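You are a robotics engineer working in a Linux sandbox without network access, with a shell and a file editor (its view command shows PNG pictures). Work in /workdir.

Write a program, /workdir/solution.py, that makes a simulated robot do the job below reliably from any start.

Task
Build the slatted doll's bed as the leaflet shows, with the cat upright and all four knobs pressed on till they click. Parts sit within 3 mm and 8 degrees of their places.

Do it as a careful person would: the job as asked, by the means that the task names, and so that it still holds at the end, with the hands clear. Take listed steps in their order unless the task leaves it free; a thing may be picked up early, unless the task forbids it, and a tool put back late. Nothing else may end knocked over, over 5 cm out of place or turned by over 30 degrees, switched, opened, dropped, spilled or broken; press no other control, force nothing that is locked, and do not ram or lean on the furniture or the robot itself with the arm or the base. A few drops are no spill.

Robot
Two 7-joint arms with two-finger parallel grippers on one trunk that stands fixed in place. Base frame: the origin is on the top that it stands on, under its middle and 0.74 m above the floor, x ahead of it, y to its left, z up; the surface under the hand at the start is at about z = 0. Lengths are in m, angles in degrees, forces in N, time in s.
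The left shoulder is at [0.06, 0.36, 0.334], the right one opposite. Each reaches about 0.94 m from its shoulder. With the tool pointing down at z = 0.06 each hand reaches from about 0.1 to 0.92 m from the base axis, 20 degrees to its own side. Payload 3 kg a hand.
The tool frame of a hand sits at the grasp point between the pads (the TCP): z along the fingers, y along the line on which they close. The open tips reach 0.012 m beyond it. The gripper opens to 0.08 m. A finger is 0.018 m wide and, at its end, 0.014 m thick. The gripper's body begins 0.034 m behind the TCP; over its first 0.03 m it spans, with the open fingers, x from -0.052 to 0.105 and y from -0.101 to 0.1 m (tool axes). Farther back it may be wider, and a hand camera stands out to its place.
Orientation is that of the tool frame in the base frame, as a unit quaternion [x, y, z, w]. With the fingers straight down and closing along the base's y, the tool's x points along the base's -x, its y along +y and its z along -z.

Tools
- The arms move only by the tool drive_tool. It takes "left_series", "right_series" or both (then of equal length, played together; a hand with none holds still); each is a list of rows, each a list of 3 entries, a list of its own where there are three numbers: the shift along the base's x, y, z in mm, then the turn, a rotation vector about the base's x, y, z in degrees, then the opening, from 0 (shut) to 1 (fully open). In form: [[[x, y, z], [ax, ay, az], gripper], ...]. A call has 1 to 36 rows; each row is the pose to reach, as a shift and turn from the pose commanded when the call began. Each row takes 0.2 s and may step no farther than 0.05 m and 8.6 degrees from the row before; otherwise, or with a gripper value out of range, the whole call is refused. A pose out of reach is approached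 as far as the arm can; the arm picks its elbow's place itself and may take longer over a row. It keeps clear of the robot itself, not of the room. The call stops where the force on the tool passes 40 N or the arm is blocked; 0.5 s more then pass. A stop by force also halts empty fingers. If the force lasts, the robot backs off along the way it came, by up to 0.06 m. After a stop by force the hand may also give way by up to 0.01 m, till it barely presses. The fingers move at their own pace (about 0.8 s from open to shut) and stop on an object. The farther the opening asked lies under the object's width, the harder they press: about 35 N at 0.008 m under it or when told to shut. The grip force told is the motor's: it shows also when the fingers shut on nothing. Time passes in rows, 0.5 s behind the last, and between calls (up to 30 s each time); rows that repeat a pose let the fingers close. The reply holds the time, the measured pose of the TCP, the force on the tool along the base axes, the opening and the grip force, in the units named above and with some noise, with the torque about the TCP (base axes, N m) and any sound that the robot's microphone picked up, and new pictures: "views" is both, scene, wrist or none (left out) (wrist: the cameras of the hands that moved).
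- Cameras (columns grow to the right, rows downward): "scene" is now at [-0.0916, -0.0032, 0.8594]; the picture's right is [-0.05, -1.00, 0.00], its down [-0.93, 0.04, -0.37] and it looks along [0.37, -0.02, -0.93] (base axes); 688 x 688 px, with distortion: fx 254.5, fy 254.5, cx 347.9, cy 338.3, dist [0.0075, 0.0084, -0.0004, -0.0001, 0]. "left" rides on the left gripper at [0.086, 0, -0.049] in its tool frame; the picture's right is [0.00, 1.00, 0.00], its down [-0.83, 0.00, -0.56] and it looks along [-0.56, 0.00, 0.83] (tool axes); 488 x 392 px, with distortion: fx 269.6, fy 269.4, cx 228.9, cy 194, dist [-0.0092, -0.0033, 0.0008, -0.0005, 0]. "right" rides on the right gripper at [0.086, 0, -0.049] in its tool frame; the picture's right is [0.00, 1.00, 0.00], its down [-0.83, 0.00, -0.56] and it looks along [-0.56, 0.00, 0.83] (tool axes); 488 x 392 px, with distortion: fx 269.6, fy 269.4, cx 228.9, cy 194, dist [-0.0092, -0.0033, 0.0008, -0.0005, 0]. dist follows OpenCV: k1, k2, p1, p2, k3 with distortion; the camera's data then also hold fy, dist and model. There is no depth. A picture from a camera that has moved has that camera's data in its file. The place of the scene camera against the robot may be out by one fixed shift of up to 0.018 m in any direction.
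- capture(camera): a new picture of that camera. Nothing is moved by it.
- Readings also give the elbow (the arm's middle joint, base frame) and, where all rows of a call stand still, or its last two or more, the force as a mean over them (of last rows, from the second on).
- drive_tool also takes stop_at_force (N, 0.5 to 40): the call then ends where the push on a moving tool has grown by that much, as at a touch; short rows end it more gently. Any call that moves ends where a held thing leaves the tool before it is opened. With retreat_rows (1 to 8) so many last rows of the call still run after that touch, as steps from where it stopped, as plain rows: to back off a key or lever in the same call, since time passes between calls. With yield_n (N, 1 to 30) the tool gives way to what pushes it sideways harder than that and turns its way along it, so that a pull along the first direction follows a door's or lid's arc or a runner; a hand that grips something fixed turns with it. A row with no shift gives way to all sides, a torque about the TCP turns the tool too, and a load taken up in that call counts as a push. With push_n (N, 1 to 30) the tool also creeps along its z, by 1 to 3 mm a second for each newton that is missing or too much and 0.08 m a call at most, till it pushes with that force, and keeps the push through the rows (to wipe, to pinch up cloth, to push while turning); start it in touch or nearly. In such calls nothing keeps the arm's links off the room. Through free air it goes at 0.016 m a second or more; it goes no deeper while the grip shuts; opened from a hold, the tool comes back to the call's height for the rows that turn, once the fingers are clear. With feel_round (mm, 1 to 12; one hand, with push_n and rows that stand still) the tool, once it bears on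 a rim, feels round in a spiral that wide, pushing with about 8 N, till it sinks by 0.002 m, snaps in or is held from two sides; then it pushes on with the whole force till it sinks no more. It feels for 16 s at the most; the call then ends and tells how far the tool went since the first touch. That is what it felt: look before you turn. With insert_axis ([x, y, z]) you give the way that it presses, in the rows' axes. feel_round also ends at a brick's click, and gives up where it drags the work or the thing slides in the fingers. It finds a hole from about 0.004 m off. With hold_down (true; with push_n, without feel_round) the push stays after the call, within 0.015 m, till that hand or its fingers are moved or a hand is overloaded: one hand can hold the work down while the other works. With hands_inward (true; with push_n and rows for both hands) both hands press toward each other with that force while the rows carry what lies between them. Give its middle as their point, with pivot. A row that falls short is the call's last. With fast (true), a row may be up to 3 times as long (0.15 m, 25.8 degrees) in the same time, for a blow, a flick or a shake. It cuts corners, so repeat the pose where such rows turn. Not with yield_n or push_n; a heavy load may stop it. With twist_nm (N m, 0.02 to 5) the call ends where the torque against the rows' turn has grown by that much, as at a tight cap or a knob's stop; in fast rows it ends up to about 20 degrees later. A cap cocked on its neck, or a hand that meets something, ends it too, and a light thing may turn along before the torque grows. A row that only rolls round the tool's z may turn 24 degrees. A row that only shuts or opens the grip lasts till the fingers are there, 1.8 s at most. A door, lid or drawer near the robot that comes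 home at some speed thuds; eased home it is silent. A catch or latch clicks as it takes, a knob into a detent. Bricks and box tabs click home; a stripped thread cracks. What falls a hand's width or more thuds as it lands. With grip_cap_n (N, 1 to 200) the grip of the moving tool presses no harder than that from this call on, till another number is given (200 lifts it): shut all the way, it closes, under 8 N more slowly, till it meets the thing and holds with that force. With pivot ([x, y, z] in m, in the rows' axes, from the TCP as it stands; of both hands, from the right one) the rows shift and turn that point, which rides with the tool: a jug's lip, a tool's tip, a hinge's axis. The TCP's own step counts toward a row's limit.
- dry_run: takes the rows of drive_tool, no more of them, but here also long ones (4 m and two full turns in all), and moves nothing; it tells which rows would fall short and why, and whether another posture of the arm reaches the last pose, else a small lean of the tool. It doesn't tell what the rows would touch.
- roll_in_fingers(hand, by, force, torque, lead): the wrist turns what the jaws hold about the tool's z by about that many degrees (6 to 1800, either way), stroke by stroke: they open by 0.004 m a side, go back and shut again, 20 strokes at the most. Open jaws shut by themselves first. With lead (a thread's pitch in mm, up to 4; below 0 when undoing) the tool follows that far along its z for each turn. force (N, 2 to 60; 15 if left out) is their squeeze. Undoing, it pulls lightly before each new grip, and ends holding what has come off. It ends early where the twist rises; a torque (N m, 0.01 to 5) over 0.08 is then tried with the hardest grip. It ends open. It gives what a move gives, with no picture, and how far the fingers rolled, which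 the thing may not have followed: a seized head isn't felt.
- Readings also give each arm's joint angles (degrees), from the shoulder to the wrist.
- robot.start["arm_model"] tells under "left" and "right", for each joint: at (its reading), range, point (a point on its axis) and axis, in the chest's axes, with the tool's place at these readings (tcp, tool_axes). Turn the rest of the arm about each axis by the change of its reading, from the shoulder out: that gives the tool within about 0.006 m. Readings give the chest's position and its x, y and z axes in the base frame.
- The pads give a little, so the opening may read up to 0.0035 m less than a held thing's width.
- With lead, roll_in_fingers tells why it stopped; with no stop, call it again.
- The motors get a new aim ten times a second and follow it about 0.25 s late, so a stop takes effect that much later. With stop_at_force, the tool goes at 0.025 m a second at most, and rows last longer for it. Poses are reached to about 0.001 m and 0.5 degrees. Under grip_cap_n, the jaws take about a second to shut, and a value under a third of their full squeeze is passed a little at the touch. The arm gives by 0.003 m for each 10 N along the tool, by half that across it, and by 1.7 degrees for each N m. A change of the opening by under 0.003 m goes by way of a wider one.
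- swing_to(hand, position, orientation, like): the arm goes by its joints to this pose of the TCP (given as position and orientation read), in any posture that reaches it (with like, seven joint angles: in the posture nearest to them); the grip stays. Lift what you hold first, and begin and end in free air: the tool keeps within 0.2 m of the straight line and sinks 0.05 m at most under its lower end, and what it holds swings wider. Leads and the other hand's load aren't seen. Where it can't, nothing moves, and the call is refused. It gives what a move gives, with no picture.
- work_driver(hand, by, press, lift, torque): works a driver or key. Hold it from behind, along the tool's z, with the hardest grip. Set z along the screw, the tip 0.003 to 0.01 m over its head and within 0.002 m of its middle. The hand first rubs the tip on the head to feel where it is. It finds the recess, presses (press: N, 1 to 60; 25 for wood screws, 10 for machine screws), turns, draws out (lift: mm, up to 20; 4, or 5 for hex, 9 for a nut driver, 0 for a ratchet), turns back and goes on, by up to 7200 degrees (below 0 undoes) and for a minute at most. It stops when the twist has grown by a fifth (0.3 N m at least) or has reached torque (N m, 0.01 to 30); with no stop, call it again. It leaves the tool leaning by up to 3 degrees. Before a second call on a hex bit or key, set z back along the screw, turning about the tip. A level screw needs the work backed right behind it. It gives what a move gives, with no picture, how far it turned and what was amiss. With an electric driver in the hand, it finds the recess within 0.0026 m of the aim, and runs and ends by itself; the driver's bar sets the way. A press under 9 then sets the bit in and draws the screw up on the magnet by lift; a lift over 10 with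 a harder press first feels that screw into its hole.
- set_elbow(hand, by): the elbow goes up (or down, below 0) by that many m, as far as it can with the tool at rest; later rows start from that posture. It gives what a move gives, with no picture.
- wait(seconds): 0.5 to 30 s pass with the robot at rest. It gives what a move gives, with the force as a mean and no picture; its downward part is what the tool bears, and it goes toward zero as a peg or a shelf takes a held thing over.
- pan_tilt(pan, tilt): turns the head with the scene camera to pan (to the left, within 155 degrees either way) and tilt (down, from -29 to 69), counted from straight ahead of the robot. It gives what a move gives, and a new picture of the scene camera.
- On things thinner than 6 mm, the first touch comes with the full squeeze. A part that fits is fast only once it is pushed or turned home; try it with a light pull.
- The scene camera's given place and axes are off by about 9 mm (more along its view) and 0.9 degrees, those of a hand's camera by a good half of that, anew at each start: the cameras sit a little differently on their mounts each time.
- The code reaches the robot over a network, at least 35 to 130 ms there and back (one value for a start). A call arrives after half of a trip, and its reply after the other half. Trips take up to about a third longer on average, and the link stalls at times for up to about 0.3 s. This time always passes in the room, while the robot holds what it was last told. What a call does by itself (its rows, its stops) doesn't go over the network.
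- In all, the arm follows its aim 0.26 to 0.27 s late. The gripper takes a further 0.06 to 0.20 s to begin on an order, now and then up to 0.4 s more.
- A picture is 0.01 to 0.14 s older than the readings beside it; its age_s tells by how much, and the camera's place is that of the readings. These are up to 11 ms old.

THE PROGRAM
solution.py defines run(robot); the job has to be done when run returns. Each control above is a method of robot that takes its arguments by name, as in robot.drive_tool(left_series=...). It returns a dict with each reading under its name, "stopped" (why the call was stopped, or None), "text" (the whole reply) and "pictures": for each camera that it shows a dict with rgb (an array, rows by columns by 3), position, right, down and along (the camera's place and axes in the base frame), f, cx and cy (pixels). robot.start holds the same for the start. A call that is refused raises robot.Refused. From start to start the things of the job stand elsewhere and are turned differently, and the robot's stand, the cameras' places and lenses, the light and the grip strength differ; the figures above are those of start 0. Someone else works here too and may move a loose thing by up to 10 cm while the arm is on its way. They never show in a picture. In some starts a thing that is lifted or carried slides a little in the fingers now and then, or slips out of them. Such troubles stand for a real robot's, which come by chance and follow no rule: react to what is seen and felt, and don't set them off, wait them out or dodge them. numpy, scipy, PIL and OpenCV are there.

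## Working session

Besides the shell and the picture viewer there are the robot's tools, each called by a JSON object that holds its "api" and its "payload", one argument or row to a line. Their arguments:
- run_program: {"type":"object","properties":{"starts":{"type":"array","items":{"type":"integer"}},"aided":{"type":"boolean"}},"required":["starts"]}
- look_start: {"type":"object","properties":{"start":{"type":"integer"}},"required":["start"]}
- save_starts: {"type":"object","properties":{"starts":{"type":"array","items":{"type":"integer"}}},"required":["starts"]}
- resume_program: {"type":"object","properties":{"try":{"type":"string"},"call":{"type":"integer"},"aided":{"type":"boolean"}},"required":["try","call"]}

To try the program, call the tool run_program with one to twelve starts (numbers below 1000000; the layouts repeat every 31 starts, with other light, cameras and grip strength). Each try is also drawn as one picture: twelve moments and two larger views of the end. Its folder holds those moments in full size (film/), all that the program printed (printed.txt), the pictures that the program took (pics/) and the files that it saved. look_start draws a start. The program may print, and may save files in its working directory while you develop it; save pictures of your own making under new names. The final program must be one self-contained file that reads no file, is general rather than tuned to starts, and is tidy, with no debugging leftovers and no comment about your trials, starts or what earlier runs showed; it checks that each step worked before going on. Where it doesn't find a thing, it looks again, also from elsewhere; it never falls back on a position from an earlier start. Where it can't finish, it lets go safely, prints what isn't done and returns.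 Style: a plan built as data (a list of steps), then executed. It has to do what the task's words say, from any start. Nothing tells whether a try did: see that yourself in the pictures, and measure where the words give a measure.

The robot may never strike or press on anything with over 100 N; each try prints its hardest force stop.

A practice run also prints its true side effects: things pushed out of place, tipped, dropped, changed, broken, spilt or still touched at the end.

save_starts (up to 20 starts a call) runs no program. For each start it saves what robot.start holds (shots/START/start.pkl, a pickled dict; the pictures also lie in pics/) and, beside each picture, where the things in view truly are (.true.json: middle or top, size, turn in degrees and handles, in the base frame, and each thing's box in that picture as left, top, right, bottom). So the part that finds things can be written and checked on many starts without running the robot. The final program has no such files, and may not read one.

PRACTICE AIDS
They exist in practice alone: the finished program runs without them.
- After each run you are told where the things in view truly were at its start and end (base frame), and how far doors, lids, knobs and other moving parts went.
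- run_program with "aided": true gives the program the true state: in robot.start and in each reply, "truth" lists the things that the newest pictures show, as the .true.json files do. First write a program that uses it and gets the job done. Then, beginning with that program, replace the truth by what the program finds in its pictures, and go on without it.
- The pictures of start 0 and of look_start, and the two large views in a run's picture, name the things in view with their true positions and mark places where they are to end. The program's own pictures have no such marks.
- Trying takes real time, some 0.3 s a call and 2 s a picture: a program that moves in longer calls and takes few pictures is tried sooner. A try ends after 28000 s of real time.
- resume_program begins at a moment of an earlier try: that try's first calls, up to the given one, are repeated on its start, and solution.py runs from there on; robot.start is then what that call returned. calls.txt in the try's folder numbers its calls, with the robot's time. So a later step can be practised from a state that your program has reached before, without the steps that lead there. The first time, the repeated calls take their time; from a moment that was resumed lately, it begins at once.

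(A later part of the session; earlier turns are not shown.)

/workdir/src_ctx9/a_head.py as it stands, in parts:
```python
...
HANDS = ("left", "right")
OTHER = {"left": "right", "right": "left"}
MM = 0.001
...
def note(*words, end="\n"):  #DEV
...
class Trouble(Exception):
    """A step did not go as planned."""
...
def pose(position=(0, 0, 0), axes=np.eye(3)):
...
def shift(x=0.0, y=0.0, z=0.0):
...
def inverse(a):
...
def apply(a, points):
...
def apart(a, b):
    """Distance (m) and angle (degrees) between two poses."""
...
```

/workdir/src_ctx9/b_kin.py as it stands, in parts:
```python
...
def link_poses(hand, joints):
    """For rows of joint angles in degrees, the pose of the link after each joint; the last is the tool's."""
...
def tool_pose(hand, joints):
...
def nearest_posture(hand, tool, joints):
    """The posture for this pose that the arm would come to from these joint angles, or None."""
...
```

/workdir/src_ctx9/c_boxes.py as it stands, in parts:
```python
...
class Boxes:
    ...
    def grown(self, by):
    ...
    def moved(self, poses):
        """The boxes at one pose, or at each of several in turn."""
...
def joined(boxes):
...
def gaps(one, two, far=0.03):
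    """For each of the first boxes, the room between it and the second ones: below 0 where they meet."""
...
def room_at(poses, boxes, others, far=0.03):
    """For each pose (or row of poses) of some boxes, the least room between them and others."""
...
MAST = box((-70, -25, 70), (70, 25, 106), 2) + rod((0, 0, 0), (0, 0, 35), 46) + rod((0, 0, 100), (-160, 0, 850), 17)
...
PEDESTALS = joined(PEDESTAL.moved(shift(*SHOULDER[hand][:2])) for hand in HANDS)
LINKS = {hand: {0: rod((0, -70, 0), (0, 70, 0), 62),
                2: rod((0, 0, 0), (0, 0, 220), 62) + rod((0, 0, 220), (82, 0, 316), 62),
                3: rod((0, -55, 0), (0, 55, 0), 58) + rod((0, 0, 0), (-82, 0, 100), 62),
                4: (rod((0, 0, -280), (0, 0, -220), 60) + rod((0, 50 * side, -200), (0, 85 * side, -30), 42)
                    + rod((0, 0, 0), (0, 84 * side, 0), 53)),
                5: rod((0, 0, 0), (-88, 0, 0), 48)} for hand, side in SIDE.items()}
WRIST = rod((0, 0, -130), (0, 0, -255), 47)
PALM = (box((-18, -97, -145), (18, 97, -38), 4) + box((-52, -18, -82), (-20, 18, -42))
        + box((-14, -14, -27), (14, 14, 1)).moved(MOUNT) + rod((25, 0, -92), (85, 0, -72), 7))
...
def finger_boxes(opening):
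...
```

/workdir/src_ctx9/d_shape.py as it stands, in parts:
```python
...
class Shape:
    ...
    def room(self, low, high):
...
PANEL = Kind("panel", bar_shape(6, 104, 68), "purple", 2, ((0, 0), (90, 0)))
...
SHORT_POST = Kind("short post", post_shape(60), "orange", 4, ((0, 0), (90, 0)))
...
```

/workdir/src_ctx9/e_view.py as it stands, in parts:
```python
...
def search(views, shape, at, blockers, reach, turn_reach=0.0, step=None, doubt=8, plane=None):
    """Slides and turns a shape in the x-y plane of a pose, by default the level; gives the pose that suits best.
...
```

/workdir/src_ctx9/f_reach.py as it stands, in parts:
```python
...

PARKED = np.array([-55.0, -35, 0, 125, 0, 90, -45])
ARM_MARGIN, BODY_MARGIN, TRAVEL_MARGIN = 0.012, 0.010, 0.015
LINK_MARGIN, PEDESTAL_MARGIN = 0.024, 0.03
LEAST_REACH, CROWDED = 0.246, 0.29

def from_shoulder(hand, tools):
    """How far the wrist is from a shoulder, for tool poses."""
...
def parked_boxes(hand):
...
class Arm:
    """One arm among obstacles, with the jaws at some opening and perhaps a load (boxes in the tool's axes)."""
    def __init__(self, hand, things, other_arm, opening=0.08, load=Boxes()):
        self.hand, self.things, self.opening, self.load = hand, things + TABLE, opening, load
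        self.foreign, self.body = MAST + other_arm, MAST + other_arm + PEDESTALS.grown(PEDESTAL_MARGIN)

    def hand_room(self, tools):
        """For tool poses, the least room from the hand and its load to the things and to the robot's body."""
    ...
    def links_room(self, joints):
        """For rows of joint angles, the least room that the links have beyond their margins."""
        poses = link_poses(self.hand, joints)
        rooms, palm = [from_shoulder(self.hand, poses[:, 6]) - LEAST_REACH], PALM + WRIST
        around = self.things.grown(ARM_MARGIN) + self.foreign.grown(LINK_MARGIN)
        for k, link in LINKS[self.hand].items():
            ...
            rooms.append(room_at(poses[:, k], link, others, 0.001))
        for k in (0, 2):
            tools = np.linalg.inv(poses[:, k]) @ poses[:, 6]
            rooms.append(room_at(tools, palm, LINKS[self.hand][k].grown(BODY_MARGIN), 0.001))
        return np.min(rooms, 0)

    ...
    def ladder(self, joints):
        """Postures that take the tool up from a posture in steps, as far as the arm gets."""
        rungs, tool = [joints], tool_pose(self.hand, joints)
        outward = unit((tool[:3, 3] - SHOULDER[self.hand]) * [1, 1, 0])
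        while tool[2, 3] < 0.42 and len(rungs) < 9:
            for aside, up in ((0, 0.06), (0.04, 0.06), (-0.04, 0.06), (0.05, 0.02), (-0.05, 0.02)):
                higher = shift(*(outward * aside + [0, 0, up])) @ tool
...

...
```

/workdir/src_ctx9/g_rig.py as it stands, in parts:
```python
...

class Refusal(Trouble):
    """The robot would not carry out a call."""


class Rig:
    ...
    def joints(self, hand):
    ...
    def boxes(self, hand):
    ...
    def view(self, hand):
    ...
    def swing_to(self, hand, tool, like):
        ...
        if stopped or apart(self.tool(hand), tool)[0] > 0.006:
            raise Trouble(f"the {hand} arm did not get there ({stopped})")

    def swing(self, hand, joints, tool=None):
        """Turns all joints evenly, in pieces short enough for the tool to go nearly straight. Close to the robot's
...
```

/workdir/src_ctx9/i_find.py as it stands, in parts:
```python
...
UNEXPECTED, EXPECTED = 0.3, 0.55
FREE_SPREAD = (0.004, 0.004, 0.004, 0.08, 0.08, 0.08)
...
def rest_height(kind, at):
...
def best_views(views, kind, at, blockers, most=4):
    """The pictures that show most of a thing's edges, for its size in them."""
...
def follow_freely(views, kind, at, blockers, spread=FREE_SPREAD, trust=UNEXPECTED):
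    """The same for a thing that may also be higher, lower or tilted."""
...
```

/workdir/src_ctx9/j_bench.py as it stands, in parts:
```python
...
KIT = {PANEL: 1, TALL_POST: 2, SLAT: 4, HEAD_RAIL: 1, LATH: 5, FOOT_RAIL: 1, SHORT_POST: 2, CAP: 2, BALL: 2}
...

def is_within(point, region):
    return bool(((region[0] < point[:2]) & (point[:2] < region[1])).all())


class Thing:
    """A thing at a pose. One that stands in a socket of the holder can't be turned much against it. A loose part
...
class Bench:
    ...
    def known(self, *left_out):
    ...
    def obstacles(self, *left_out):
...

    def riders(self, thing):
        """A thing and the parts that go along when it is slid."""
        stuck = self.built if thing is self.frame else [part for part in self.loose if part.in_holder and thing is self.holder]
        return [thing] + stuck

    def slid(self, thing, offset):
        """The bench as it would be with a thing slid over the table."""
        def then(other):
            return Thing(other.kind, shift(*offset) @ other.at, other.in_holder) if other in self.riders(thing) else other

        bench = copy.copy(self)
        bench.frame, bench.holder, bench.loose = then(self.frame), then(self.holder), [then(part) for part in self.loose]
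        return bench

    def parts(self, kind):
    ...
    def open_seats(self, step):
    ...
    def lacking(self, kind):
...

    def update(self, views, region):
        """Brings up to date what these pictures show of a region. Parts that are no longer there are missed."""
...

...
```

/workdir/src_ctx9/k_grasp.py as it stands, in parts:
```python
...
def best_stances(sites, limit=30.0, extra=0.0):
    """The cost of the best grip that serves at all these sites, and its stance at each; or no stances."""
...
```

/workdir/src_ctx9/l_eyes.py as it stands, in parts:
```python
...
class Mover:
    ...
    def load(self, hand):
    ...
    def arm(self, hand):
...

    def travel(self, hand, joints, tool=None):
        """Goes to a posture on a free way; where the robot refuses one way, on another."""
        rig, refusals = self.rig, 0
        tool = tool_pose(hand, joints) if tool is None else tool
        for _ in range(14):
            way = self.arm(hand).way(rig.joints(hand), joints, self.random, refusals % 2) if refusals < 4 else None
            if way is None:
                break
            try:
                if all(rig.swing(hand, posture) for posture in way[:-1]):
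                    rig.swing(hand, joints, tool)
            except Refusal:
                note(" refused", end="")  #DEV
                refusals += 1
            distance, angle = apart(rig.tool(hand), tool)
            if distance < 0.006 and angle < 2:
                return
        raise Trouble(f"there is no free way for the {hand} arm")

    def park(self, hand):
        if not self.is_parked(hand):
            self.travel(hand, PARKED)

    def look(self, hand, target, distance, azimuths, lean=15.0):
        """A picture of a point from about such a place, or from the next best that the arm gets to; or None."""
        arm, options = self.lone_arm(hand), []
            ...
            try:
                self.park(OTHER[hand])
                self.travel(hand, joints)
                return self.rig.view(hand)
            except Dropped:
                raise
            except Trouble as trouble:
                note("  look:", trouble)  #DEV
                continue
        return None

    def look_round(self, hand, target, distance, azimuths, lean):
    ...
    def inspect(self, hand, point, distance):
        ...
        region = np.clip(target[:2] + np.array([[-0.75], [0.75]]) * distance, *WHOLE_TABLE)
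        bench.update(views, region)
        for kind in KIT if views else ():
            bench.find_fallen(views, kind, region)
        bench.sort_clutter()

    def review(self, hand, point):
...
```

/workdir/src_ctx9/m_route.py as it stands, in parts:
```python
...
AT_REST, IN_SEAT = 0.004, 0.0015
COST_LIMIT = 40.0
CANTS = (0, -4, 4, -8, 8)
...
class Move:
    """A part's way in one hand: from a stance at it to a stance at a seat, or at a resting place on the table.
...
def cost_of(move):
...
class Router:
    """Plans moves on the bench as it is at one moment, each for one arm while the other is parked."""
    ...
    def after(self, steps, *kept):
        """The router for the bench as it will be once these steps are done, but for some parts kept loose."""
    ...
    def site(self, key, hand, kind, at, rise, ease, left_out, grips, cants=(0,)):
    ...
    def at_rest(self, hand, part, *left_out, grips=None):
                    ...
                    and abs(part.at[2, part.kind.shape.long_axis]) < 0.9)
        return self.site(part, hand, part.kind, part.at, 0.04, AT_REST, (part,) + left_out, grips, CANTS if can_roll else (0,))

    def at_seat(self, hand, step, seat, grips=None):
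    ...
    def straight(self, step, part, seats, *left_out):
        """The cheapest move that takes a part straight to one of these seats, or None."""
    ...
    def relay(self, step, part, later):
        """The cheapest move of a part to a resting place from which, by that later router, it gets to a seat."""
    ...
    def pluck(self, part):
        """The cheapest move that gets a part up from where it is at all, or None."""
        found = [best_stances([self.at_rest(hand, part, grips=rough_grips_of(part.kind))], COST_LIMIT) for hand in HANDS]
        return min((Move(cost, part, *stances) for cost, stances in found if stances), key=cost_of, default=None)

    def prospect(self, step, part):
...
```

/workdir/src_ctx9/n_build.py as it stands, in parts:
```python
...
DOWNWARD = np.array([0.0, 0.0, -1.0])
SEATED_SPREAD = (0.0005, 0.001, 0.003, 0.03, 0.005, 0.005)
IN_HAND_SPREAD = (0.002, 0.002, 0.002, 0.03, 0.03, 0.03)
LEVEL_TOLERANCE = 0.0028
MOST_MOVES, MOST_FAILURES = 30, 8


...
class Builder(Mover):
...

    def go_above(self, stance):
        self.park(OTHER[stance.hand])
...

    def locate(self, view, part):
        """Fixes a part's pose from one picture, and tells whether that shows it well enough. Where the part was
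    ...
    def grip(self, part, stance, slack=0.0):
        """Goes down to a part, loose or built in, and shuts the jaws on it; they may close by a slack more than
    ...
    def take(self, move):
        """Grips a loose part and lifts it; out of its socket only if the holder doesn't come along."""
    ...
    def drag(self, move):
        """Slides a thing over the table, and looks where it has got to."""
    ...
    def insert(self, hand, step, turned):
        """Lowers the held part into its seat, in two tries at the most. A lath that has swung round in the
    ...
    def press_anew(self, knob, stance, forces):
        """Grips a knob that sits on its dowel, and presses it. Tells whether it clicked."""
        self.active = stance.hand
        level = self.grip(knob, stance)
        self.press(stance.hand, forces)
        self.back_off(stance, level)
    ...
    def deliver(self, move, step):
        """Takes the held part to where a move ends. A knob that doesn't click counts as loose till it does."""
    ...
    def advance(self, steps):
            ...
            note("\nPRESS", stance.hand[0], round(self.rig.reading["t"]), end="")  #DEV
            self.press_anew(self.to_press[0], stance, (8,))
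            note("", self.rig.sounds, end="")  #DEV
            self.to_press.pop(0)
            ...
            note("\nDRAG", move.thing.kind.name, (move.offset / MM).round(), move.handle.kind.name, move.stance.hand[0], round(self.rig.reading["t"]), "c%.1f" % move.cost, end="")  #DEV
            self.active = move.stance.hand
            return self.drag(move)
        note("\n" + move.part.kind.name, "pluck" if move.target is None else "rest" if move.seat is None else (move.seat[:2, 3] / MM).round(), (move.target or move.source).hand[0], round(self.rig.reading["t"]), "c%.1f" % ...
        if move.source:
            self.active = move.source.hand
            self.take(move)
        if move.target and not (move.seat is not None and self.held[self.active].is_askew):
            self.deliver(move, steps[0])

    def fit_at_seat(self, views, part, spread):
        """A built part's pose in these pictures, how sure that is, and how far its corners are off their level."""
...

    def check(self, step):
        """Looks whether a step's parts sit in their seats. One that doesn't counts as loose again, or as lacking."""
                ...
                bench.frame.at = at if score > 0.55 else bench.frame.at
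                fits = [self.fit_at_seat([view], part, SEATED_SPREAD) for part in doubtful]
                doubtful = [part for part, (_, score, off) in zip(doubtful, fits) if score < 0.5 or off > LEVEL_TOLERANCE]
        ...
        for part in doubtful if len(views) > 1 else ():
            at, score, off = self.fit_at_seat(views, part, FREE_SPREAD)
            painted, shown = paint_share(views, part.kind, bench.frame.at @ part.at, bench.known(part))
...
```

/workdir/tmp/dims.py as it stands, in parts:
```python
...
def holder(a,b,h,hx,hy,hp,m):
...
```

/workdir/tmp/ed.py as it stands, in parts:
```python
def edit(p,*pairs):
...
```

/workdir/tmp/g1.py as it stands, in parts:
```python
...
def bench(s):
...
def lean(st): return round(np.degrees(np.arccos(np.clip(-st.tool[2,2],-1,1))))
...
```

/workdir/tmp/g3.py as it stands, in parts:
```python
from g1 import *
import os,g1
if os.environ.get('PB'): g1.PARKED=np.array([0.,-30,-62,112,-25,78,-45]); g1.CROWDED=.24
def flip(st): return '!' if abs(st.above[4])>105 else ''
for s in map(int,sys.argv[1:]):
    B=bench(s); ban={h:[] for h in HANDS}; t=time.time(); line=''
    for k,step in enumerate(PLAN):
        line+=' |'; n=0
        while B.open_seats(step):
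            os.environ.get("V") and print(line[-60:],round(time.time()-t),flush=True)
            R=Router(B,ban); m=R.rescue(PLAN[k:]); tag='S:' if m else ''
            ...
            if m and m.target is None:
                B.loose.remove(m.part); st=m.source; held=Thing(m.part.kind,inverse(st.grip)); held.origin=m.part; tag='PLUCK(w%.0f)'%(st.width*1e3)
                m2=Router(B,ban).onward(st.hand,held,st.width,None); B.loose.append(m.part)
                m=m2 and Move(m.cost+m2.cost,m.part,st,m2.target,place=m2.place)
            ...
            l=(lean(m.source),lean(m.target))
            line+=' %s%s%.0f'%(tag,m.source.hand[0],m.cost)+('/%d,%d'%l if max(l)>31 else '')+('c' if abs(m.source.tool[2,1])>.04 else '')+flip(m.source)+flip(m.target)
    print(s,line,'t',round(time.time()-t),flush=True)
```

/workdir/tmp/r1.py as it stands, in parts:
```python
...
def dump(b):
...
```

```bash
cd /workdir && python - <<'EOF'
import sys; sys.path.insert(0,'tmp'); from ed import edit
edit('f_reach.py',
("""        for k in (0, 2):
            tools = np.linalg.inv(poses[:, k]) @ poses[:, 6]
            rooms.append(room_at(tools, palm, LINKS[self.hand][k].grown(BODY_MARGIN), 0.001))
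""","""        for k, j, margin in OWN_MARGINS:
            link = LINKS[self.hand].get(j, PALM + WRIST)
            rooms.append(room_at(np.linalg.inv(poses[:, k]) @ poses[:, j], link, LINKS[self.hand][k].grown(margin), 0.001))
"""),
("rooms, palm = [from_shoulder(self.hand, poses[:, 6]) - LEAST_REACH], PALM + WRIST","rooms = [from_shoulder(self.hand, poses[:, 6]) - LEAST_REACH]"),
("LEAST_REACH, CROWDED = 0.246, 0.29","OWN_MARGINS = ((0, 4, 0.03), (0, 6, 0.025), (2, 6, 0.01))\nLEAST_REACH, CROWDED = 0.246, 0.29"))
EOF
cd tmp; cat > x10.py <<'EOF'
from g1 import *
np.set_printoptions(precision=0,suppress=True,linewidth=200)
rows=pickle.load(open('swings.pkl','rb'))
def feat(h,T,q):
    P=link_poses(h,q); oth=parked_boxes(OTHER[h]); H=(PALM+WRIST).moved(P[:,6]); F=finger_boxes(.03).moved(P[:,6]); Ls=joined(LINKS[h][k].moved(P[:,k]) for k in (2,3,4,5))
    up=LINKS[h][2].moved(P[:,2]); own=LINKS[h][0].moved(P[:,0])
    return np.array([gaps(Ls,oth,.2).min(),gaps(H,oth,.2).min(),gaps(Ls,MAST,.2).min(),gaps(H,MAST,.2).min(),gaps(H,PEDESTALS,.2).min(),gaps(H,up,.2).min(),gaps(H,own,.2).min(),gaps(LINKS[h][4].moved(P[:,4]),own,.2).min()])*1e3
seen=set(); out=[]
for run,s,h,T,q,ref,q0,q1,_ in rows:
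    if not ref and from_shoulder(OTHER[h],T)>.4 and T[0,3]>.25: continue
    key=(s,h,tuple((T[:3,3]*50).round()),ref)
    if key in seen: continue
    seen.add(key); qq=q if ref else q1
    if apart(tool_pose(h,qq),T)[0]>.01: qq=nearest_posture(h,T,qq)
    if qq is None: continue
    out.append((ref,s,h[0],qq,feat(h,T,qq),T[:3,3],np.abs(qq-q0).max(),from_shoulder(OTHER[h],T)))
pickle.dump(out,open('x10.pkl','wb'))
names='L-oth H-oth L-mast H-mast H-ped H-up H-own l4-own'.split()
F=np.array([x[4] for x in out]); R=np.array([x[0] for x in out]); print(len(R),R.sum())
for k,n in enumerate(names):
    print(n,' '.join('%d:%d/%d'%(lo,R[(F[:,k]>=lo)&(F[:,k]<lo+10)].sum(),((F[:,k]>=lo)&(F[:,k]<lo+10)).sum()) for lo in range(-20,90,10)))
lim=np.array([24,10,24,10,40,10,25,30])
rest=[x for x in out if x[0] and (x[4]>lim).all()]; print(len(rest))
for x in rest[:70]: print(x[1],x[2],x[3],x[4],(x[5]*1e3),round(x[6]),round(x[7],3))
EOF
python x10.py
```

```text
2012 130
L-oth -20:4/4 -10:11/11 0:7/16 10:5/25 20:4/96 30:6/107 40:1/93 50:3/95 60:7/101 70:6/95 80:8/101
H-oth -20:0/0 -10:0/0 0:2/4 10:17/35 20:5/42 30:11/60 40:4/45 50:4/70 60:7/102 70:2/98 80:9/118
L-mast -20:1/1 -10:0/3 0:1/7 10:0/9 20:1/50 30:1/43 40:4/39 50:2/53 60:3/45 70:1/43 80:2/38
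H-mast -20:0/0 -10:0/0 0:0/3 10:5/30 20:2/40 30:2/39 40:5/44 50:1/35 60:1/28 70:1/45 80:1/34
H-ped -20:0/0 -10:0/0 0:0/0 10:0/0 20:0/0 30:4/15 40:6/16 50:10/31 60:9/48 70:12/46 80:12/60
H-up -20:0/0 -10:0/0 0:0/0 10:0/0 20:0/0 30:0/1 40:0/1 50:2/3 60:0/5 70:0/5 80:2/15
H-own -20:0/0 -10:0/0 0:0/0 10:3/6 20:0/5 30:0/4 40:0/7 50:1/10 60:0/6 70:0/9 80:0/12
l4-own -20:4/4 -10:4/4 0:6/6 10:2/5 20:1/5 30:0/3 40:0/3 50:1/3 60:1/9 70:1/10 80:1/7
56
21 r [ -4.  -2.  88. 137.  22.  36. -67.] [ 82.  39.  45.  85.  90. 200. 200. 191.] [ 93. 162. 235.] 85 0.266
27 r [  19.    1.   57.  128.    6.   28. -193.] [ 80.  24. 110. 200.  93. 200. 200. 200.] [198. 226. 321.] 24 0.309
30 l [ 117.  -60.   -6.  116.   -2.   98. -184.] [200. 200. 200. 130. 200. 200. 200. 200.] [ 12. 152. 696.] 31 0.806
30 l [  97.  -64.   13.  123.  -13.  107. -185.] [200. 200. 200. 116. 200. 200. 200. 200.] [ 11. 192. 645.] 51 0.799
3102 l [  -7.    2.   35.  146.  -42.   68. -106.] [200. 200. 200. 200. 200. 200. 200. 149.] [422. 287. 170.] 105 0.624
3109 l [  20.  -17.   -3.  160.   -2.   50. -181.] [200. 200. 200. 200. 200. 200. 200. 166.] [370. 263. 181.] 183 0.704
3109 l [65. 50.  3. 68. 33. 53. 98.] [ 62.  91. 143. 200. 123. 200. 200. 200.] [ 321. -404.  198.] 162 0.335
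3109 l [ 65.  32.   4. 108.  29.  19. -52.] [ 25.  70. 156. 200. 103. 200. 200. 200.] [ 311. -295.  154.] 149 0.302
3109 l [72. 59. -7. 56. 33. 60. 98.] [ 33.  94. 112. 200. 116. 200. 200. 200.] [ 313. -416.  163.] 150 0.313
3109 l [ 64.  57.   5.  59.   9.  60. -73.] [ 34. 110. 141. 200. 147. 200. 200. 200.] [ 346. -383.  147.] 169 0.319
3109 l [61. 56.  3. 56. 31. 59. 98.] [108. 138. 158. 200. 172. 200. 200. 200.] [ 371. -404.  198.] 165 0.384
3109 l [62. 59.  3. 50. 17. 65. 16.] [ 90. 137. 152. 200. 181. 200. 200. 200.] [ 378. -390.  189.] 82 0.369
3109 l [ 64.  68.   1.  38.  24.  67. 101.] [ 81. 141. 136. 200. 166. 200. 200. 200.] [ 363. -416.  163.] 126 0.363
3109 l [ 52.  65.  22.  54.  -6.  54. -46.] [ 79. 146. 184. 200. 174. 200. 200. 200.] [ 393. -390.  118.] 147 0.364
3109 l [ 49.  64.  27.  59. -14.  50. -83.] [ 71. 177. 195. 200. 200. 200. 200. 200.] [ 387. -391.  119.] 110 0.352
3109 l [63. 61. 11. 47. 22. 72. 86.] [ 60.  84. 137. 200. 104. 200. 200. 200.] [ 275. -415.  198.] 173 0.315
3109 l [64. 60.  8. 45. 12. 75. -1.] [ 55.  88. 133. 200. 108. 200. 200. 200.] [ 307. -400.  206.] 87 0.315
3109 l [ 71.   3.  -1. 117.  18.  37. -37.] [ 73.  55. 171. 200. 144. 200. 200. 200.] [ 260. -243.  364.] 126 0.364
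3109 l [67. 32.  5. 79. 20. 58. 26.] [ 71.  15. 149. 200. 104. 200. 200. 200.] [ 260. -369.  327.] 63 0.315
3109 l [ 65.  49.   3.  78.  30.  47. -88.] [ 29. 113. 143. 200. 124. 200. 200. 200.] [ 309. -364.  129.] 45 0.319
3109 l [  20.  -17.   -3.  160.   -2.   50. -181.] [200. 200. 200. 200. 200. 200. 200. 166.] [370. 262. 181.] 183 0.704
3109 l [ 51.  65.  23.  54.  -7.  53. -46.] [ 78. 144. 184. 200. 172. 200. 200. 200.] [ 391. -391.  119.] 147 0.363
3109 l [62. 59.  4. 50. 16. 65. 16.] [ 89. 136. 153. 200. 180. 200. 200. 200.] [ 378. -390.  188.] 82 0.369
3112 l [-13.   8. -46. 144.  19.  92. -26.] [200. 200. 200. 200. 163. 175. 134. 184.] [232. 546. 174.] 55 1.105
3112 l [ -8. -60.  51. 169.  51.  66.  14.] [200. 200. 118. 200. 140. 139. 104.  79.] [288. 176. 237.] 75 0.605
6208 r [ 50.  23.   5. 103.  19.  82.  35.] [188. 164. 200. 200. 200. 200. 200. 200.] [325. 121. 222.] 228 0.434
15 r [ 51.  15.  15. 133.  -1.  19. -52.] [139. 143. 153. 165. 185. 200. 200. 200.] [286. 165. 159.] 114 0.328
15 r [ 80.   5. -12. 127.  58.  56.  62.] [130.  44. 198. 172. 122. 200. 200. 200.] [163. 188. 271.] 171 0.347
21 l [  97.   75. -142.  140.   39.  107.  -61.] [200. 200.  69. 200. 200. 186. 139. 200.] [348. 412. 446.] 74 0.883
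30 r [156.   2. -86. 119.  52.  67.  71.] [ 67.  38. 183. 175. 130. 200. 200. 200.] [131. 202. 365.] 182 0.347
30 r [135.   6. -65. 115.  40.  67.  26.] [ 40.  32. 159. 192. 121. 200. 200. 200.] [151. 209. 357.] 45 0.337
30 r [124.   7. -54. 112.  35.  66.   3.] [ 32.  31. 152. 198. 115. 200. 200. 200.] [163. 213. 349.] 23 0.328
30 r [101.   5. -30. 122.  55.  62.  65.] [ 85.  10. 178. 165.  95. 200. 200. 200.] [131. 202. 305.] 38 0.321
30 r [158.   2. -88. 119.  52.  67.  71.] [ 66.  37. 182. 174. 130. 200. 200. 200.] [130. 202. 365.] 182 0.347
30 r [126.   7. -55. 113.  35.  66.   3.] [ 33.  32. 153. 198. 118. 200. 200. 200.] [163. 212. 351.] 23 0.331
30 r [ 27. -60.  51.  87.  61.  74.  70.] [200. 200.  97.  92. 200. 200. 200. 200.] [-337.   74.  734.] 42 0.777
30 r [ 64. -89.   9.  75.  27.  44.  74.] [200. 200. 200. 200. 200. 200. 200. 200.] [-271. -718.  982.] 40 1.324
30 r [139.  10. -70. 120.  58.  69.  66.] [ 71.  15. 160. 171. 104. 200. 200. 200.] [133. 204. 324.] 20 0.326
30 r [ 99.  10. -28. 123.  58.  61.  62.] [ 97.  18. 169. 160.  81. 200. 200. 200.] [133. 203. 261.] 22 0.305
30 r [131.   4. -61. 119.  52.  67.  71.] [ 67.  27. 179. 176. 119. 200. 200. 200.] [134. 203. 348.] 12 0.338
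30 r [ 14. -61.  24.  93.  81.  62.  51.] [200. 200. 142.  70. 200. 200. 200. 200.] [-82.   9. 965.] 61 0.856
3112 l [   1.   50.   79.  110.   84.  150. -141.] [141. 111. 200. 197. 200. 194. 200. 200.] [210.  -9. 603.] 105 0.311
3112 r [ 34.  22.  44. 130. -22.  42.  26.] [ 53.  53.  86.  91.  81. 200. 200. 200.] [159. 147. 129.] 33 0.222
6200 l [ 77.  10.  -7. 118.  36.  58.  68.] [ 91.  22. 178. 200.  93. 200. 200. 200.] [ 181. -203.  263.] 19 0.307
6200 l [ 62.  14.  10. 118.  33.  53.  68.] [ 90.  14. 187. 199.  76. 200. 200. 200.] [ 186. -210.  229.] 6 0.295
6200 r [ 82.   9.  -4. 126.  11.  31. -28.] [ 68.  18. 102. 192.  75. 200. 200. 200.] [180. 223. 236.] 102 0.25
6200 r [ 89.   7. -12. 126.  12.  35. -34.] [ 65.  22. 108. 193.  88. 200. 200. 200.] [185. 215. 255.] 12 0.264
6203 r [ 69.  24.   1. 105.   6.  37. -22.] [ 47.  18. 160. 200.  79. 200. 200. 200.] [292. 291. 232.] 24 0.278
6205 l [67. 42.  5. 74. 10. 64.  5.] [ 24.  35. 136. 200.  64. 200. 200. 200.] [ 275. -356.  218.] 36 0.27
6205 r [ 69. -10.  -3. 135.  15.  61.  59.] [145. 111. 168. 166. 183. 200. 200. 200.] [211.  68. 292.] 165 0.39
6216 r [ -33.   47.  120.  151.  -54.   53. -145.] [152.  98. 101.  33. 162. 200. 200. 111.] [ 86.  69. 292.] 95 0.38
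6216 r [-27.  52. 118. 143. -39.  88.  29.] [140. 115. 114.  45. 200. 200. 139. 160.] [116. -11. 292.] 81 0.359
6216 r [  5.  56.  83. 102. -28.  91.  38.] [117.  19. 200. 200.  88. 200. 200. 200.] [200. 158. 267.] 41 0.29
6216 r [ -3.  55.  92. 112. -31.  90.  36.] [126.  61. 200. 192. 124. 200. 200. 200.] [176. 120. 288.] 30 0.295
6224 r [  41.   18.   32.  118.   -9.   32. -193.] [ 95.  20. 170. 200.  71. 200. 200. 200.] [246. 247. 232.] 18 0.268
6224 r [  32.   10.   42.  118.   -3.   39. -196.] [ 91.  19. 167. 200.  95. 200. 200. 200.] [242. 233. 297.] 17 0.305
```

```bash
cd /workdir && python - <<'EOF'
import sys; sys.path.insert(0,'tmp'); from ed import edit
edit('f_reach.py',
("PARKED = np.array([-55.0, -35, 0, 125, 0, 90, -45])","PARKED = np.array([0.0, -30, -62, 112, -25, 78, -45])"),
("LINK_MARGIN, PEDESTAL_MARGIN = 0.024, 0.03","LINK_MARGIN, OTHER_ARM_MARGIN, PEDESTAL_MARGIN = 0.024, 0.015, 0.03"),
("0.246, 0.29","0.246, 0.25"),
("self.foreign, self.body = MAST + other_arm, MAST + other_arm + PEDESTALS.grown(PEDESTAL_MARGIN)",
 "self.foreign = MAST + other_arm\n        self.body = MAST + other_arm.grown(OTHER_ARM_MARGIN) + PEDESTALS.grown(PEDESTAL_MARGIN)"))
edit('g_rig.py',
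('''class Refusal(Trouble):''','''class Unreached(Trouble):
    """An arm did not get to a pose."""


class Refusal(Unreached):'''),
('''            raise Trouble(f"the {hand} arm did not get there ({stopped})")

    def swing(''','''            raise Unreached(f"the {hand} arm did not get there ({stopped})")

    def swing('''),
('''            raise Trouble(f"the {hand} arm did not get there ({stopped})")
        return True''','''            raise Unreached(f"the {hand} arm did not get there ({stopped})")
        return True'''))
edit('l_eyes.py',
(('    def travel(','    def park('),'''    def travel(self, hand, joints, tool=None):
        """Goes to a posture on a free way; where the robot refuses one way, or gets no nearer on it, on another."""
        rig, setbacks = self.rig, 0
        tool = tool_pose(hand, joints) if tool is None else tool

        def way_left():
            distance, angle = apart(rig.tool(hand), tool)
            return max(distance, 0.003 * angle)

        least = way_left()
        while setbacks < 5:
            way = self.arm(hand).way(rig.joints(hand), joints, self.random, setbacks % 2)
            if way is None:
                break
            with contextlib.suppress(Refusal):
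                if all(rig.swing(hand, posture) for posture in way[:-1]):
                    rig.swing(hand, joints, tool)
            if way_left() < 0.006:
                return
            note(" short%.0f" % (way_left() / MM), end="")  #DEV
            setbacks += way_left() > least - 0.01
            least = min(least, way_left())
        raise Unreached(f"there is no free way for the {hand} arm")

'''),
('''            try:
                self.park(OTHER[hand])
                self.travel(hand, joints)
                return self.rig.view(hand)
            except Dropped:
                raise
            except Trouble as trouble:
                note("  look:", trouble)  #DEV
                continue
''','''            with contextlib.suppress(Unreached):
                self.park(OTHER[hand])
                self.travel(hand, joints)
                return self.rig.view(hand)
            note(" nolook", end="")  #DEV
'''),
('''        bench.update(views, region)
        for kind in KIT if views else ():
''','''        bench.update(views, region)
        for step in PLAN:
            bench.find_seated(views, step)
        for kind in KIT if views else ():
'''))
edit('n_build.py',
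(('    def go_above(','    def locate('),'''    @contextlib.contextmanager
    def trying(self, stance):
        """A stance that the arm doesn't get to is not planned again."""
        self.active = stance.hand
        try:
            yield
        except Unreached:
            self.banned[stance.hand].append(stance.tool)
            raise

    def go_above(self, stance):
        self.park(OTHER[stance.hand])
        self.travel(stance.hand, stance.above, shift(z=stance.rise) @ stance.tool)

'''),
('''        self.active = stance.hand
        level = self.grip(knob, stance)
''','''        level = self.grip(knob, stance)
'''),
('''            self.press_anew(self.to_press[0], stance, (8,))
''','''            with self.trying(stance):
                self.press_anew(self.to_press[0], stance, (8,))
'''),
('''            self.active = move.stance.hand
            return self.drag(move)
''','''            with self.trying(move.stance):
                return self.drag(move)
'''),
('''            self.active = move.source.hand
            self.take(move)
''','''            with self.trying(move.source):
                self.take(move)
'''),
('''            self.deliver(move, steps[0])
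''','''            with self.trying(move.target):
                self.deliver(move, steps[0])
'''),
('''SEATED_SPREAD = (0.0005, 0.001, 0.003, 0.03, 0.005, 0.005)
''',''),
('''LEVEL_TOLERANCE = 0.0028
MOST_MOVES, MOST_FAILURES = 30, 8''','MOST_MOVES, MOST_FAILURES = 36, 12'),
(('    def fit_at_seat(','    def check('),''),
("self.fit_at_seat([view], part, SEATED_SPREAD)","bench.fit_at_seat([view], part, SEATED_SPREAD)"),
("self.fit_at_seat(views, part, FREE_SPREAD)","bench.fit_at_seat(views, part, FREE_SPREAD)"))
edit('j_bench.py',
('''

def is_within(''','''SEATED_SPREAD = (0.0005, 0.001, 0.003, 0.03, 0.005, 0.005)
LEVEL_TOLERANCE = 0.0028


def is_within('''),
(('    def riders(','    def slid('),'''    def riders(self, thing):
        """A thing and the parts that go along when it is slid."""
        if thing is self.frame:
            return [thing] + self.built + [part for part in self.loose if rest_height(part.kind, part.at) > 0.03]
        return [thing] + [part for part in self.loose if part.in_holder and thing is self.holder]

    def is_covered(self, part):
        """Whether something reaches over a loose part, so that lifting it would lift that too."""
        others = self.known(part)
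        lifted = part.boxes.moved([shift(z=height) for height in (0.01, 0.02, 0.03, 0.04)])
        return gaps(lifted, others[gaps(others, part.boxes) > 0]).min() < -0.001

'''),
('''    def update(self, views, region):''','''    def fit_at_seat(self, views, part, spread, trust=EXPECTED):
        """A built part's pose in these pictures, how sure that is, and how far its corners are off their level."""
        shape, seat, blockers = part.kind.shape, self.frame.at @ part.at, self.known(part)
        upright = pose(apply(seat, shape.middle), seat[:3, [1, 2, 0]])
        starts = (seat, search(views, shape, seat, blockers, 0.008, 3.0, plane=upright)[0])
        at, score = max((follow_freely(views, part.kind, start, blockers, spread, trust) for start in starts),
                        key=lambda found: found[1])
        note(" | %.2f" % score, (apply(inverse(seat) @ at, shape.middle) / MM - shape.middle / MM).round(1), "%.1f" % (np.abs(apply(at - seat, shape.corners)[:, 2]).max() / MM), end="")  #DEV
        return at, score, np.abs(apply(at - seat, shape.corners)[:, 2]).max()

    def find_seated(self, views, step):
        """Counts a part as built in that was lacking, or taken for loose, but sits in one of a step's open seats."""
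        for seat in () if step.joint.clicks else self.open_seats(step):
            part, at, rest = Thing(step.kind, seat), self.frame.at @ seat, copy.copy(self)
            rest.loose = [other for other in self.loose if other.kind is not step.kind
                          or np.linalg.norm(other.middle - apply(at, step.kind.shape.middle)) > 0.02]
            some = best_views(views, step.kind, at, rest.known()) if rest.lacking(step.kind) else []
            if len(some) > 1:
                note("\\n  seated?", step.kind.name, end="")  #DEV
                _, score, off = rest.fit_at_seat(some, part, SEATED_SPREAD, UNEXPECTED)
                if score > 0.5 and off < LEVEL_TOLERANCE:
                    self.loose, self.built = rest.loose, self.built + [part]

    def update(self, views, region):'''))
edit('m_route.py',
('''        return self.site(part, hand, part.kind, part.at, 0.04, AT_REST, (part,) + left_out, grips, CANTS if can_roll else (0,))
''','''        site = self.site(part, hand, part.kind, part.at, 0.04, AT_REST, (part,) + left_out, grips, CANTS if can_roll else (0,))
        if grips is None and part in self.bench.loose and self.bench.is_covered(part):
            site.costs[:] = np.inf
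        return site
'''),
('''        return min((Move(cost, part, *stances) for cost, stances in found if stances), key=cost_of, default=None)
''','''        extra = COST_LIMIT * self.bench.is_covered(part)
        return min((Move(cost + extra, part, *stances) for cost, stances in found if stances), key=cost_of, default=None)
'''))
EOF
cat src/d_shape.py | sed -n 1,197p | grep -n -A12 "^PANEL\|^HOLDER\|^SOCKETS\|^FRAME\b\|class Kind" | cut -c1-170 | head -90
```

```text
171:class Kind:
172-    """A kind of thing: its shape and paint, in how many ways it is alike when turned about its z, and the
173-    tilts about its y and x in which it can rest on a level."""
174-
175-    def __init__(self, name, shape, paint, alike=1, tilts=((0, 0),)):
176-        self.name, self.shape, self.paint, self.alike = name, shape, paint, alike
177-        points = np.concatenate(shape.hulls or [shape.corners])
178-        rests = [turn("y", about_y) @ turn("x", about_x) for about_y, about_x in tilts]
179-        self.rests = [shift(z=-apply(rest, points)[:, 2].min()) @ rest for rest in rests]
180-
181-
182-ROUND = 24
183:FRAME = Kind("frame", frame_shape(), "orange")
184:HOLDER = Kind("holder", holder_shape(), "brown")
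185-LEAFLET = Kind("leaflet", leaflet_shape(), None)
186-LATH = Kind("lath", bar_shape(20, 147, 12), "pale", 2, ((0, 0), (90, 0), (0, 90)))
187-SLAT = Kind("slat", bar_shape(8, 20, 108), "orange", 2, ((0, 0), (90, 0), (0, 90)))
188:PANEL = Kind("panel", bar_shape(6, 104, 68), "purple", 2, ((0, 0), (90, 0)))
189-TALL_POST = Kind("tall post", post_shape(100), "orange", 4, ((0, 0), (90, 0)))
190-SHORT_POST = Kind("short post", post_shape(60), "orange", 4, ((0, 0), (90, 0)))
191-HEAD_RAIL = Kind("head rail", rail_shape(10), "orange", 2, ((0, 0), (90, 0), (180, 0), (0, 90)))
192-FOOT_RAIL = Kind("foot rail", rail_shape(8), "white", 2, ((0, 0), (90, 0), (180, 0), (0, 90)))
193-BALL = Kind("ball knob", ball_shape(), "white", ROUND, ((0, 0), (80.4, 0)))
194-CAP = Kind("flat knob", cap_shape(), "pink", ROUND, ((0, 0), (90, 0), (180, 0)))
195:SOCKETS = {TALL_POST: [shift(x * MM, 0.062, 0.006) for x in (-78, -26)],
196-           SLAT: [shift(x * MM, 0, 0.006) for x in (-78, -26, 26, 78)],
197-           PANEL: [shift(0, -0.063, 0.006) @ turn("z", 90)]}
```

```bash
cd /workdir/tmp && python - <<'EOF'
s=open('g3.py').read()
s=s.replace("import os,g1\nif os.environ.get('PB'): g1.PARKED=np.array([0.,-30,-62,112,-25,78,-45]); g1.CROWDED=.24\n","""import os
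def ways(B,m):
    st=m.source; h=st.hand; rnd=np.random.default_rng(0); out=''
    A=Arm(h,B.obstacles(),parked_boxes(OTHER[h]),st.opening)
    if A.way(PARKED,st.above,rnd) is None: out+='[NFW0]'
    A=Arm(h,B.obstacles(m.part),parked_boxes(OTHER[h]),st.width,m.part.kind.shape.boxes.moved(inverse(st.grip)))
    if A.way(st.above,m.target.above,rnd) is None: out+='[NFW1]'
    return out
""")
s=s.replace("            B.loose.remove(m.part)\n            if m.seat is None","            w=ways(B,m); B.loose.remove(m.part)\n            if m.seat is None")
s=s.replace("+flip(m.source)+flip(m.target)","+flip(m.source)+flip(m.target)+w")
open('g3.py','w').write(s)
EOF
export OMP_NUM_THREADS=1 OPENBLAS_NUM_THREADS=1
(python g3.py 12 0 1 2 3 4 5 6 7 8 9 10 11 13 14 15 > A.txt 2>&1 &) ; (python g3.py 30 16 17 18 19 20 21 22 23 24 25 26 28 29 27 > B.txt 2>&1 &) ; sleep 570; cat A.txt B.txt
```

```text
12  | l13 l9 l16 R:lath:r31c[NFW0] l7 DRAG[frame [ -26. -148.] by lath l lean15 c34] R:lath:l20 r6 | l3 l11/45,45 | l9/45,45 l7 l9/45,45 l7 | l9 | l3 l19/45,45 | l8/45,45 | r1 | l2 l8/45,45 | l4 l12/45,45 t 70
0  | l4c l2 l1 l2 r18c | r1 l1 | r0 r0 r0 r2 | r0 | l0 r5 | r2 | r2 | r0 r0 | l0 r0 t 45
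1  | l5c l7 r1 l2 l3 | r0 r0 | r2 r0 r0 r1 | r18/45,45 | l1 l7/45,45 | r3 | l0 | l0 l1 | l0 l0 t 39
2  | l3c l6c l1 l3 r13c | r0 r0 | r0 r0 r0 r0 | r1 | r2 DRAG[short post [ 9. 49.] by short post r lean30 c17] l14/45,45 | r1 | r2 | r0 r1 | l1 l2 t 88
3  | r2c r5c r2 l2 l11 | l1 l7/45,45 | r0 l3 l5 l12 | r0 | l0 l12/45,45 | r3 | r0 | r0 r1 | l1 r3 t 48
4  | l2c l2c r10c l2 l7 | r0 r0 | r1 r1 r1 r1 | l0 | l0 r2 | r10 | l1 | r0 l1 | l0 l0 t 43
5  | l3c r6 l1 r6c l8 | r0 r1 | r0 r0 r0 r1 | l1 | l0 X([0.24, 0.29] pick1 seat1) | r5 | l4 | l0 r1 | l0 l1 t 44
6  | r7 l8 l3 l9c r12c | r0 r0 | r1 r0 r1 r1 | l1 | l0 R:shor:r9 l3 | l2 | r5 | r0 r1 | l1 l1 t 43
7  | l3c l4c r4 l2 R:lath:l26 r7c | r4 r4 | r5 l4 r8 DRAG[frame [30.  0.] by lath r lean0 c2] r1 | r1 | r0 r1 | r1 | r0 | r1 r3 | r0 r2 t 69
8  | r2 l4 r7c r7c r7c | l1 r4 | r1 r3 l4 l5 | r0 | r0 PLUCK(w29)shor:l16/45,45 r0 | l14/45,45 | r5 | r0 l7/45,45 | r0 l2 t 53
30  | l3c l3 l1 l4c DRAG[lath [12.  0.] by lath r lean45 c7] r5 | r0 l1 | r0 r3 r0 r0 | r0 | r0 l11 | r4 | l0 | r1 r8 | r3 l2 t 54
16  | r6 l2 r1 l5 R:lath:l16 r6 | r1 r4 | r3 r5 l4 l13 | l6 | r0 r6 | r0 | r5c | l1 l3 | l0 l2 t 58
17  | S:shor:r4 l7 l9c r1 l2 r5 | l0 l4 | r1 l2 l3 l4 | r1c | l0 l15/45,45 | r5 | r0 | l0 r0 | l1 l2 t 46
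18  | l2 l3c l1 l3 l8c | r1 l2 | r0 r0 r1 l3 | r0 | r1 R:shor:l27/45,45c l8/30,60 | l13/45,45 | r1 | r0 l1 | l0 l1 t 33
19  | S:DRAG[holder [30.  0.] by tall post r lean0 c9] r2c l0 l2 l3 l6 | r0 r1 | r3 r0 r0 r2 | r0 | l0 l0 | r8 | l0 | r0 r0 | r0 l2 t 44
20  | S:shor:l5 r5 l6c l2 l5 r12 | r0 r1 | r0 r0 r1 r2 | l0 | l0 r2 | r2 | r2 | l0 l1 | l2 l4 t 44
21  | r5 r1 r2 r2 l9 | l0 l5 | l1 l1 l3 l4 | l2 | l9 r11 | l1 | R:foot:l23c r0 | l0 r13 | r0 r4 t 69
22  | l9c l10c l1 r12c r11 | r0 r0 | r3 r0 r1 r1 | l0 | l0 l3 | r4 | l4 | l0 r0 | l1 l1 t 48
23  | l3c r14 l3 r14c l6 | r0 l1 | l0 r0 r2 l1 | r2 | l1 r3 | l4 | r5 | r0 l0 | l0 l3 t 41
24  | l17c l2 l8c l1 l5 | r0 r0 | r0 r0 r0 r1 | r0 | r1 l1 | r2 | l0 | r0 r2 | l0 r1 t 40
25  | l9c l10 l1 l3 r5 | r0 r1 | r0 r0 r1 r1 | r0 | r0 l0 | r2 | r0 | r0 l0 | l0 r2 t 36
```

```bash
cd /workdir/tmp && pgrep -af g3.py; tail -n +11 A.txt; tail -n +12 B.txt
```

```text
9  | S:DRAG[holder [ -5. -30.] by slat r lean15 c10] l3c l7 r1 l2 l6 | r0 r0 | r3 r1 r1 R:slat:r11 r1 | r0 | r1 l2 | r9 | l8 | l0 r0 | l1 l1 t 60
10  | r3c l1 l2 r3 l9 | l1 r4 | r0 r3 l4 l6 | r0 | l0 l9/45,45 | l13[NFW1] | r6 | r0 R:ball:l6 r1 | r1 r6 t 80
11  | S:DRAG[holder [30.  0.] by tall post r lean15 c10] r3 l0 l1 l2 DRAG[lath [-38. -32.] by lath l lean0 c6] r4c | r1 l1 | r0 r0 r1 l8 | r1 | r0 l1 | r8[NFW1] | l0 | l0 l3 | r0 l1 t 104
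13  | l3c r7 l2 l4 R:lath:r15 l2 | r1 l1 | l1 l0 l2 r3 | r4 | r0 r1 | r0 | r0 | l0 l1 | r0 r1 t 37
14  | l3c l3c r4 l5 l9c | r0 r0 | r0 r0 r0 r0 | r3 | l0 l4 | r1 | r1 | r0 l0 | l1 r2 t 35
15  | l4c r3 l2 l4 r15c | r0 r1 | r0 r0 r0 l2 | r1 | r5 l9 | r1[NFW1] | r1 | r0 l0 | r1 l3 t 42
26  | l3c l2 l3 l2 r13c! | r1 r1 | r0 r0 r1 l6 | r0 | r0 l1 | r4 | r0 | l0 l5 | r0 r2 t 61
28  | S:flat:l1 l2 r1 l2 l2 r5 | l1 r3 | r3 r2 l2 l5 | r0 | l1 l2 | l11 | r0 | r0 r2 | l0 l0 t 75
29  | l4c l2 l2 l7c R:lath:r16 l2 | r0 r0 | r0 r0 r0 r0 | l0 | l1 r5 | r2 | l1 | r0 l1 | l0 l1 t 47
27  | r4 l5 r2 r2 l12 | l1 l7/45,45 | l2 l2 l3 l4 | l4 | l1 l10/45,45 | l5 | r0 | l1 DRAG[frame [ 94. -34.] by lath r lean0 c9] r5 | r1 DRAG[frame [-100.    0.] by lath r lean0 c15] l11 t 360
```

```bash
cd /workdir/tmp && cat > m7.py <<'EOF'
from g1 import *
np.set_printoptions(precision=0,suppress=True,linewidth=200)
def setup(s,off=(0,0,0)):
    B=bench(s); B=B.slid(B.holder,np.array(off)); R=Router(B,{h:[] for h in HANDS}).after(PLAN[:5]); p=R.bench.parts(PANEL)[0]
    m=R.straight(PLAN[5],p,PLAN[5].seats); st=m.source; h=st.hand
    A=Arm(h,R.bench.obstacles(p),parked_boxes(OTHER[h]),.006,PANEL.shape.boxes.moved(inverse(st.grip)))
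    return A,m
if __name__=='__main__':
  for s,off in ((10,(0,0,0)),(11,(.03,0,0)),(15,(0,0,0))):
    A,m=setup(s,off); h=A.hand; print(s,h,m.cost)
    for x in (m.source,m.target):
        L=A.ladder(x.above); print(' lean',lean(x),'room',round(A.room(x.above)*1e3,1),np.array(A.hand_room(tool_pose(h,x.above))).ravel()*1e3,len(L))
        for q in L[:2]+L[-1:]: print('    ',tool_pose(h,q)[:3,3]*1e3,q,round(A.room(q)*1e3,1))
    t=time.time(); w=A.way(m.source.above,m.target.above,np.random.default_rng(0)); print(w and len(w),time.time()-t)
EOF
python m7.py
```

```text
10 left 12.986289706798342
 lean 30 room 1.0 [30. 30.] 7
     [263. 438. 104.] [  76.   64.  -94.  170.   79.   95. -184.] 1.0
     [263. 438. 164.] [  77.   81. -105.  169.   72.  114. -184.] 1.0
     [300. 452. 464.] [  60.   72. -141.  131.   40.  141. -181.] 1.0
 lean 30 room -6.0 [ 9. 30.] 1
     [330.  37. 132.] [  49.   10.   -6.  137.   26.   58. -154.] -6.0
     [330.  37. 132.] [  49.   10.   -6.  137.   26.   58. -154.] -6.0
None 1.639280080795288
11 right 8.158355543561353
 lean 15 room -0.1 [28. 10.] 7
     [247. 304. 112.] [ 53.  38.  21. 106. -14.  25. -16.] -0.1
     [247. 304. 172.] [ 53.  31.  22. 106.  -9.  31. -19.] -0.1
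     [257. 342. 472.] [ 63.  25.  14.  68.  -0.  73. -22.] 1.0
 lean 15 room -6.0 [ 9. 30.] 1
     [379. -29. 132.] [ 52.   5.  -3. 152.  35.  11. -58.] -6.0
     [379. -29. 132.] [ 52.   5.  -3. 152.  35.  11. -58.] -6.0
None 1.4167702198028564
15 right 1.428025530260259
 lean 15 room 1.0 [30. 30.] 7
     [284. 332. 104.] [  64.   42.    8.   96.   -6.   27. -187.] 1.0
     [284. 332. 164.] [  47.   40.   29.   96.  -25.   35. -175.] 1.0
     [284. 332. 464.] [  51.   25.   29.   72.  -11.   71. -184.] 1.0
 lean 15 room -6.0 [ 9. 30.] 1
     [122. 116. 132.] [  71.    8.    8.  148.  -32.   11. -130.] -6.0
     [122. 116. 132.] [  71.    8.    8.  148.  -32.   11. -130.] -6.0
None 1.3516535758972168
```

```bash
cd /workdir && python - <<'EOF'
import sys; sys.path.insert(0,'tmp'); from ed import edit
edit('f_reach.py',
("len(rungs) < 9:","len(rungs) < 10:"),
("((0, 0.06), (0.04, 0.06), (-0.04, 0.06), (0.05, 0.02), (-0.05, 0.02))","((0, 0.06), (0.04, 0.06), (-0.04, 0.06), (0, 0.025), (0.05, 0.02), (-0.05, 0.02))"))
EOF
cd tmp; python m7.py; cat > m8.py <<'EOF'
from g1 import *
np.set_printoptions(precision=3,suppress=True,linewidth=200)
B=bench(5); R=Router(B,{h:[] for h in HANDS}).after(PLAN[:4]); B=R.bench; step=PLAN[4]
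for p in B.parts(SHORT_POST):
    print(p.middle,p.at[:3,2],B.is_covered(p))
    for h in HANDS:
        c,st=best_stances([R.at_rest(h,p)],40); print(h,c,st and lean(st[0]),[round(best_stances([R.at_rest(h,p),R.at_seat(h,step,x)],60)[0],1) for x in step.seats])
    print(cost_of(R.relay(step,p,R)),cost_of(R.pluck(p)))
print(B.frame.middle,B.holder.middle)
EOF
python m8.py
```

```text
10 left 12.986289706798342
 lean 30 room 1.0 [30. 30.] 7
     [263. 438. 104.] [  76.   64.  -94.  170.   79.   95. -184.] 1.0
     [263. 438. 164.] [  77.   81. -105.  169.   72.  114. -184.] 1.0
     [300. 452. 464.] [  60.   72. -141.  131.   40.  141. -181.] 1.0
 lean 30 room -6.0 [ 9. 30.] 7
     [330.  37. 132.] [  49.   10.   -6.  137.   26.   58. -154.] -6.0
     [330.  37. 157.] [  36.    7.    7.  137.   23.   60. -151.] -3.0
     [330.  37. 457.] [  -3.  -15.   38.  112.   26.  105. -145.] 1.0
5 1.2826907634735107
11 right 8.158355543561353
 lean 15 room -0.1 [28. 10.] 7
     [247. 304. 112.] [ 53.  38.  21. 106. -14.  25. -16.] -0.1
     [247. 304. 172.] [ 53.  31.  22. 106.  -9.  31. -19.] -0.1
     [257. 342. 472.] [ 63.  25.  14.  68.  -0.  73. -22.] 1.0
 lean 15 room -6.0 [ 9. 30.] 7
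     [379. -29. 132.] [ 52.   5.  -3. 152.  35.  11. -58.] -6.0
     [379. -29. 157.] [ 69.   1. -21. 152.  28.  15. -52.] -6.0
     [379. -29. 457.] [ 42. -26.   1. 131.   9.  63. -34.] 1.0
3 0.17414164543151855
15 right 1.428025530260259
 lean 15 room 1.0 [30. 30.] 7
     [284. 332. 104.] [  64.   42.    8.   96.   -6.   27. -187.] 1.0
     [284. 332. 164.] [  47.   40.   29.   96.  -25.   35. -175.] 1.0
     [284. 332. 464.] [  51.   25.   29.   72.  -11.   71. -184.] 1.0
 lean 15 room -6.0 [ 9. 30.] 7
     [122. 116. 132.] [  71.    8.    8.  148.  -32.   11. -130.] -6.0
     [122. 116. 157.] [  33.    5.   46.  148.  -33.   16. -130.] -3.2
     [122. 116. 422.] [ -23.   47.  125.  129.  -50.   76. -121.] 1.0
5 0.688248872756958
[ 0.4   -0.124  0.043] [0. 0. 1.] False
left 0.028775305430597177 0 [0.8, 0.0]
right 0.06141491398189089 0 [6.1, 2.3]
0.07028820024078497 0.028775305430597177
[0.24  0.291 0.011] [1.    0.008 0.   ] False
left 8.38582646405409 30 [inf, 16.1]
right 0.5828569278364053 15 [inf, 7.7]
9.231004365415881 0.5817965166118971
[ 0.246 -0.045  0.025] [0.399 0.284 0.009]
```

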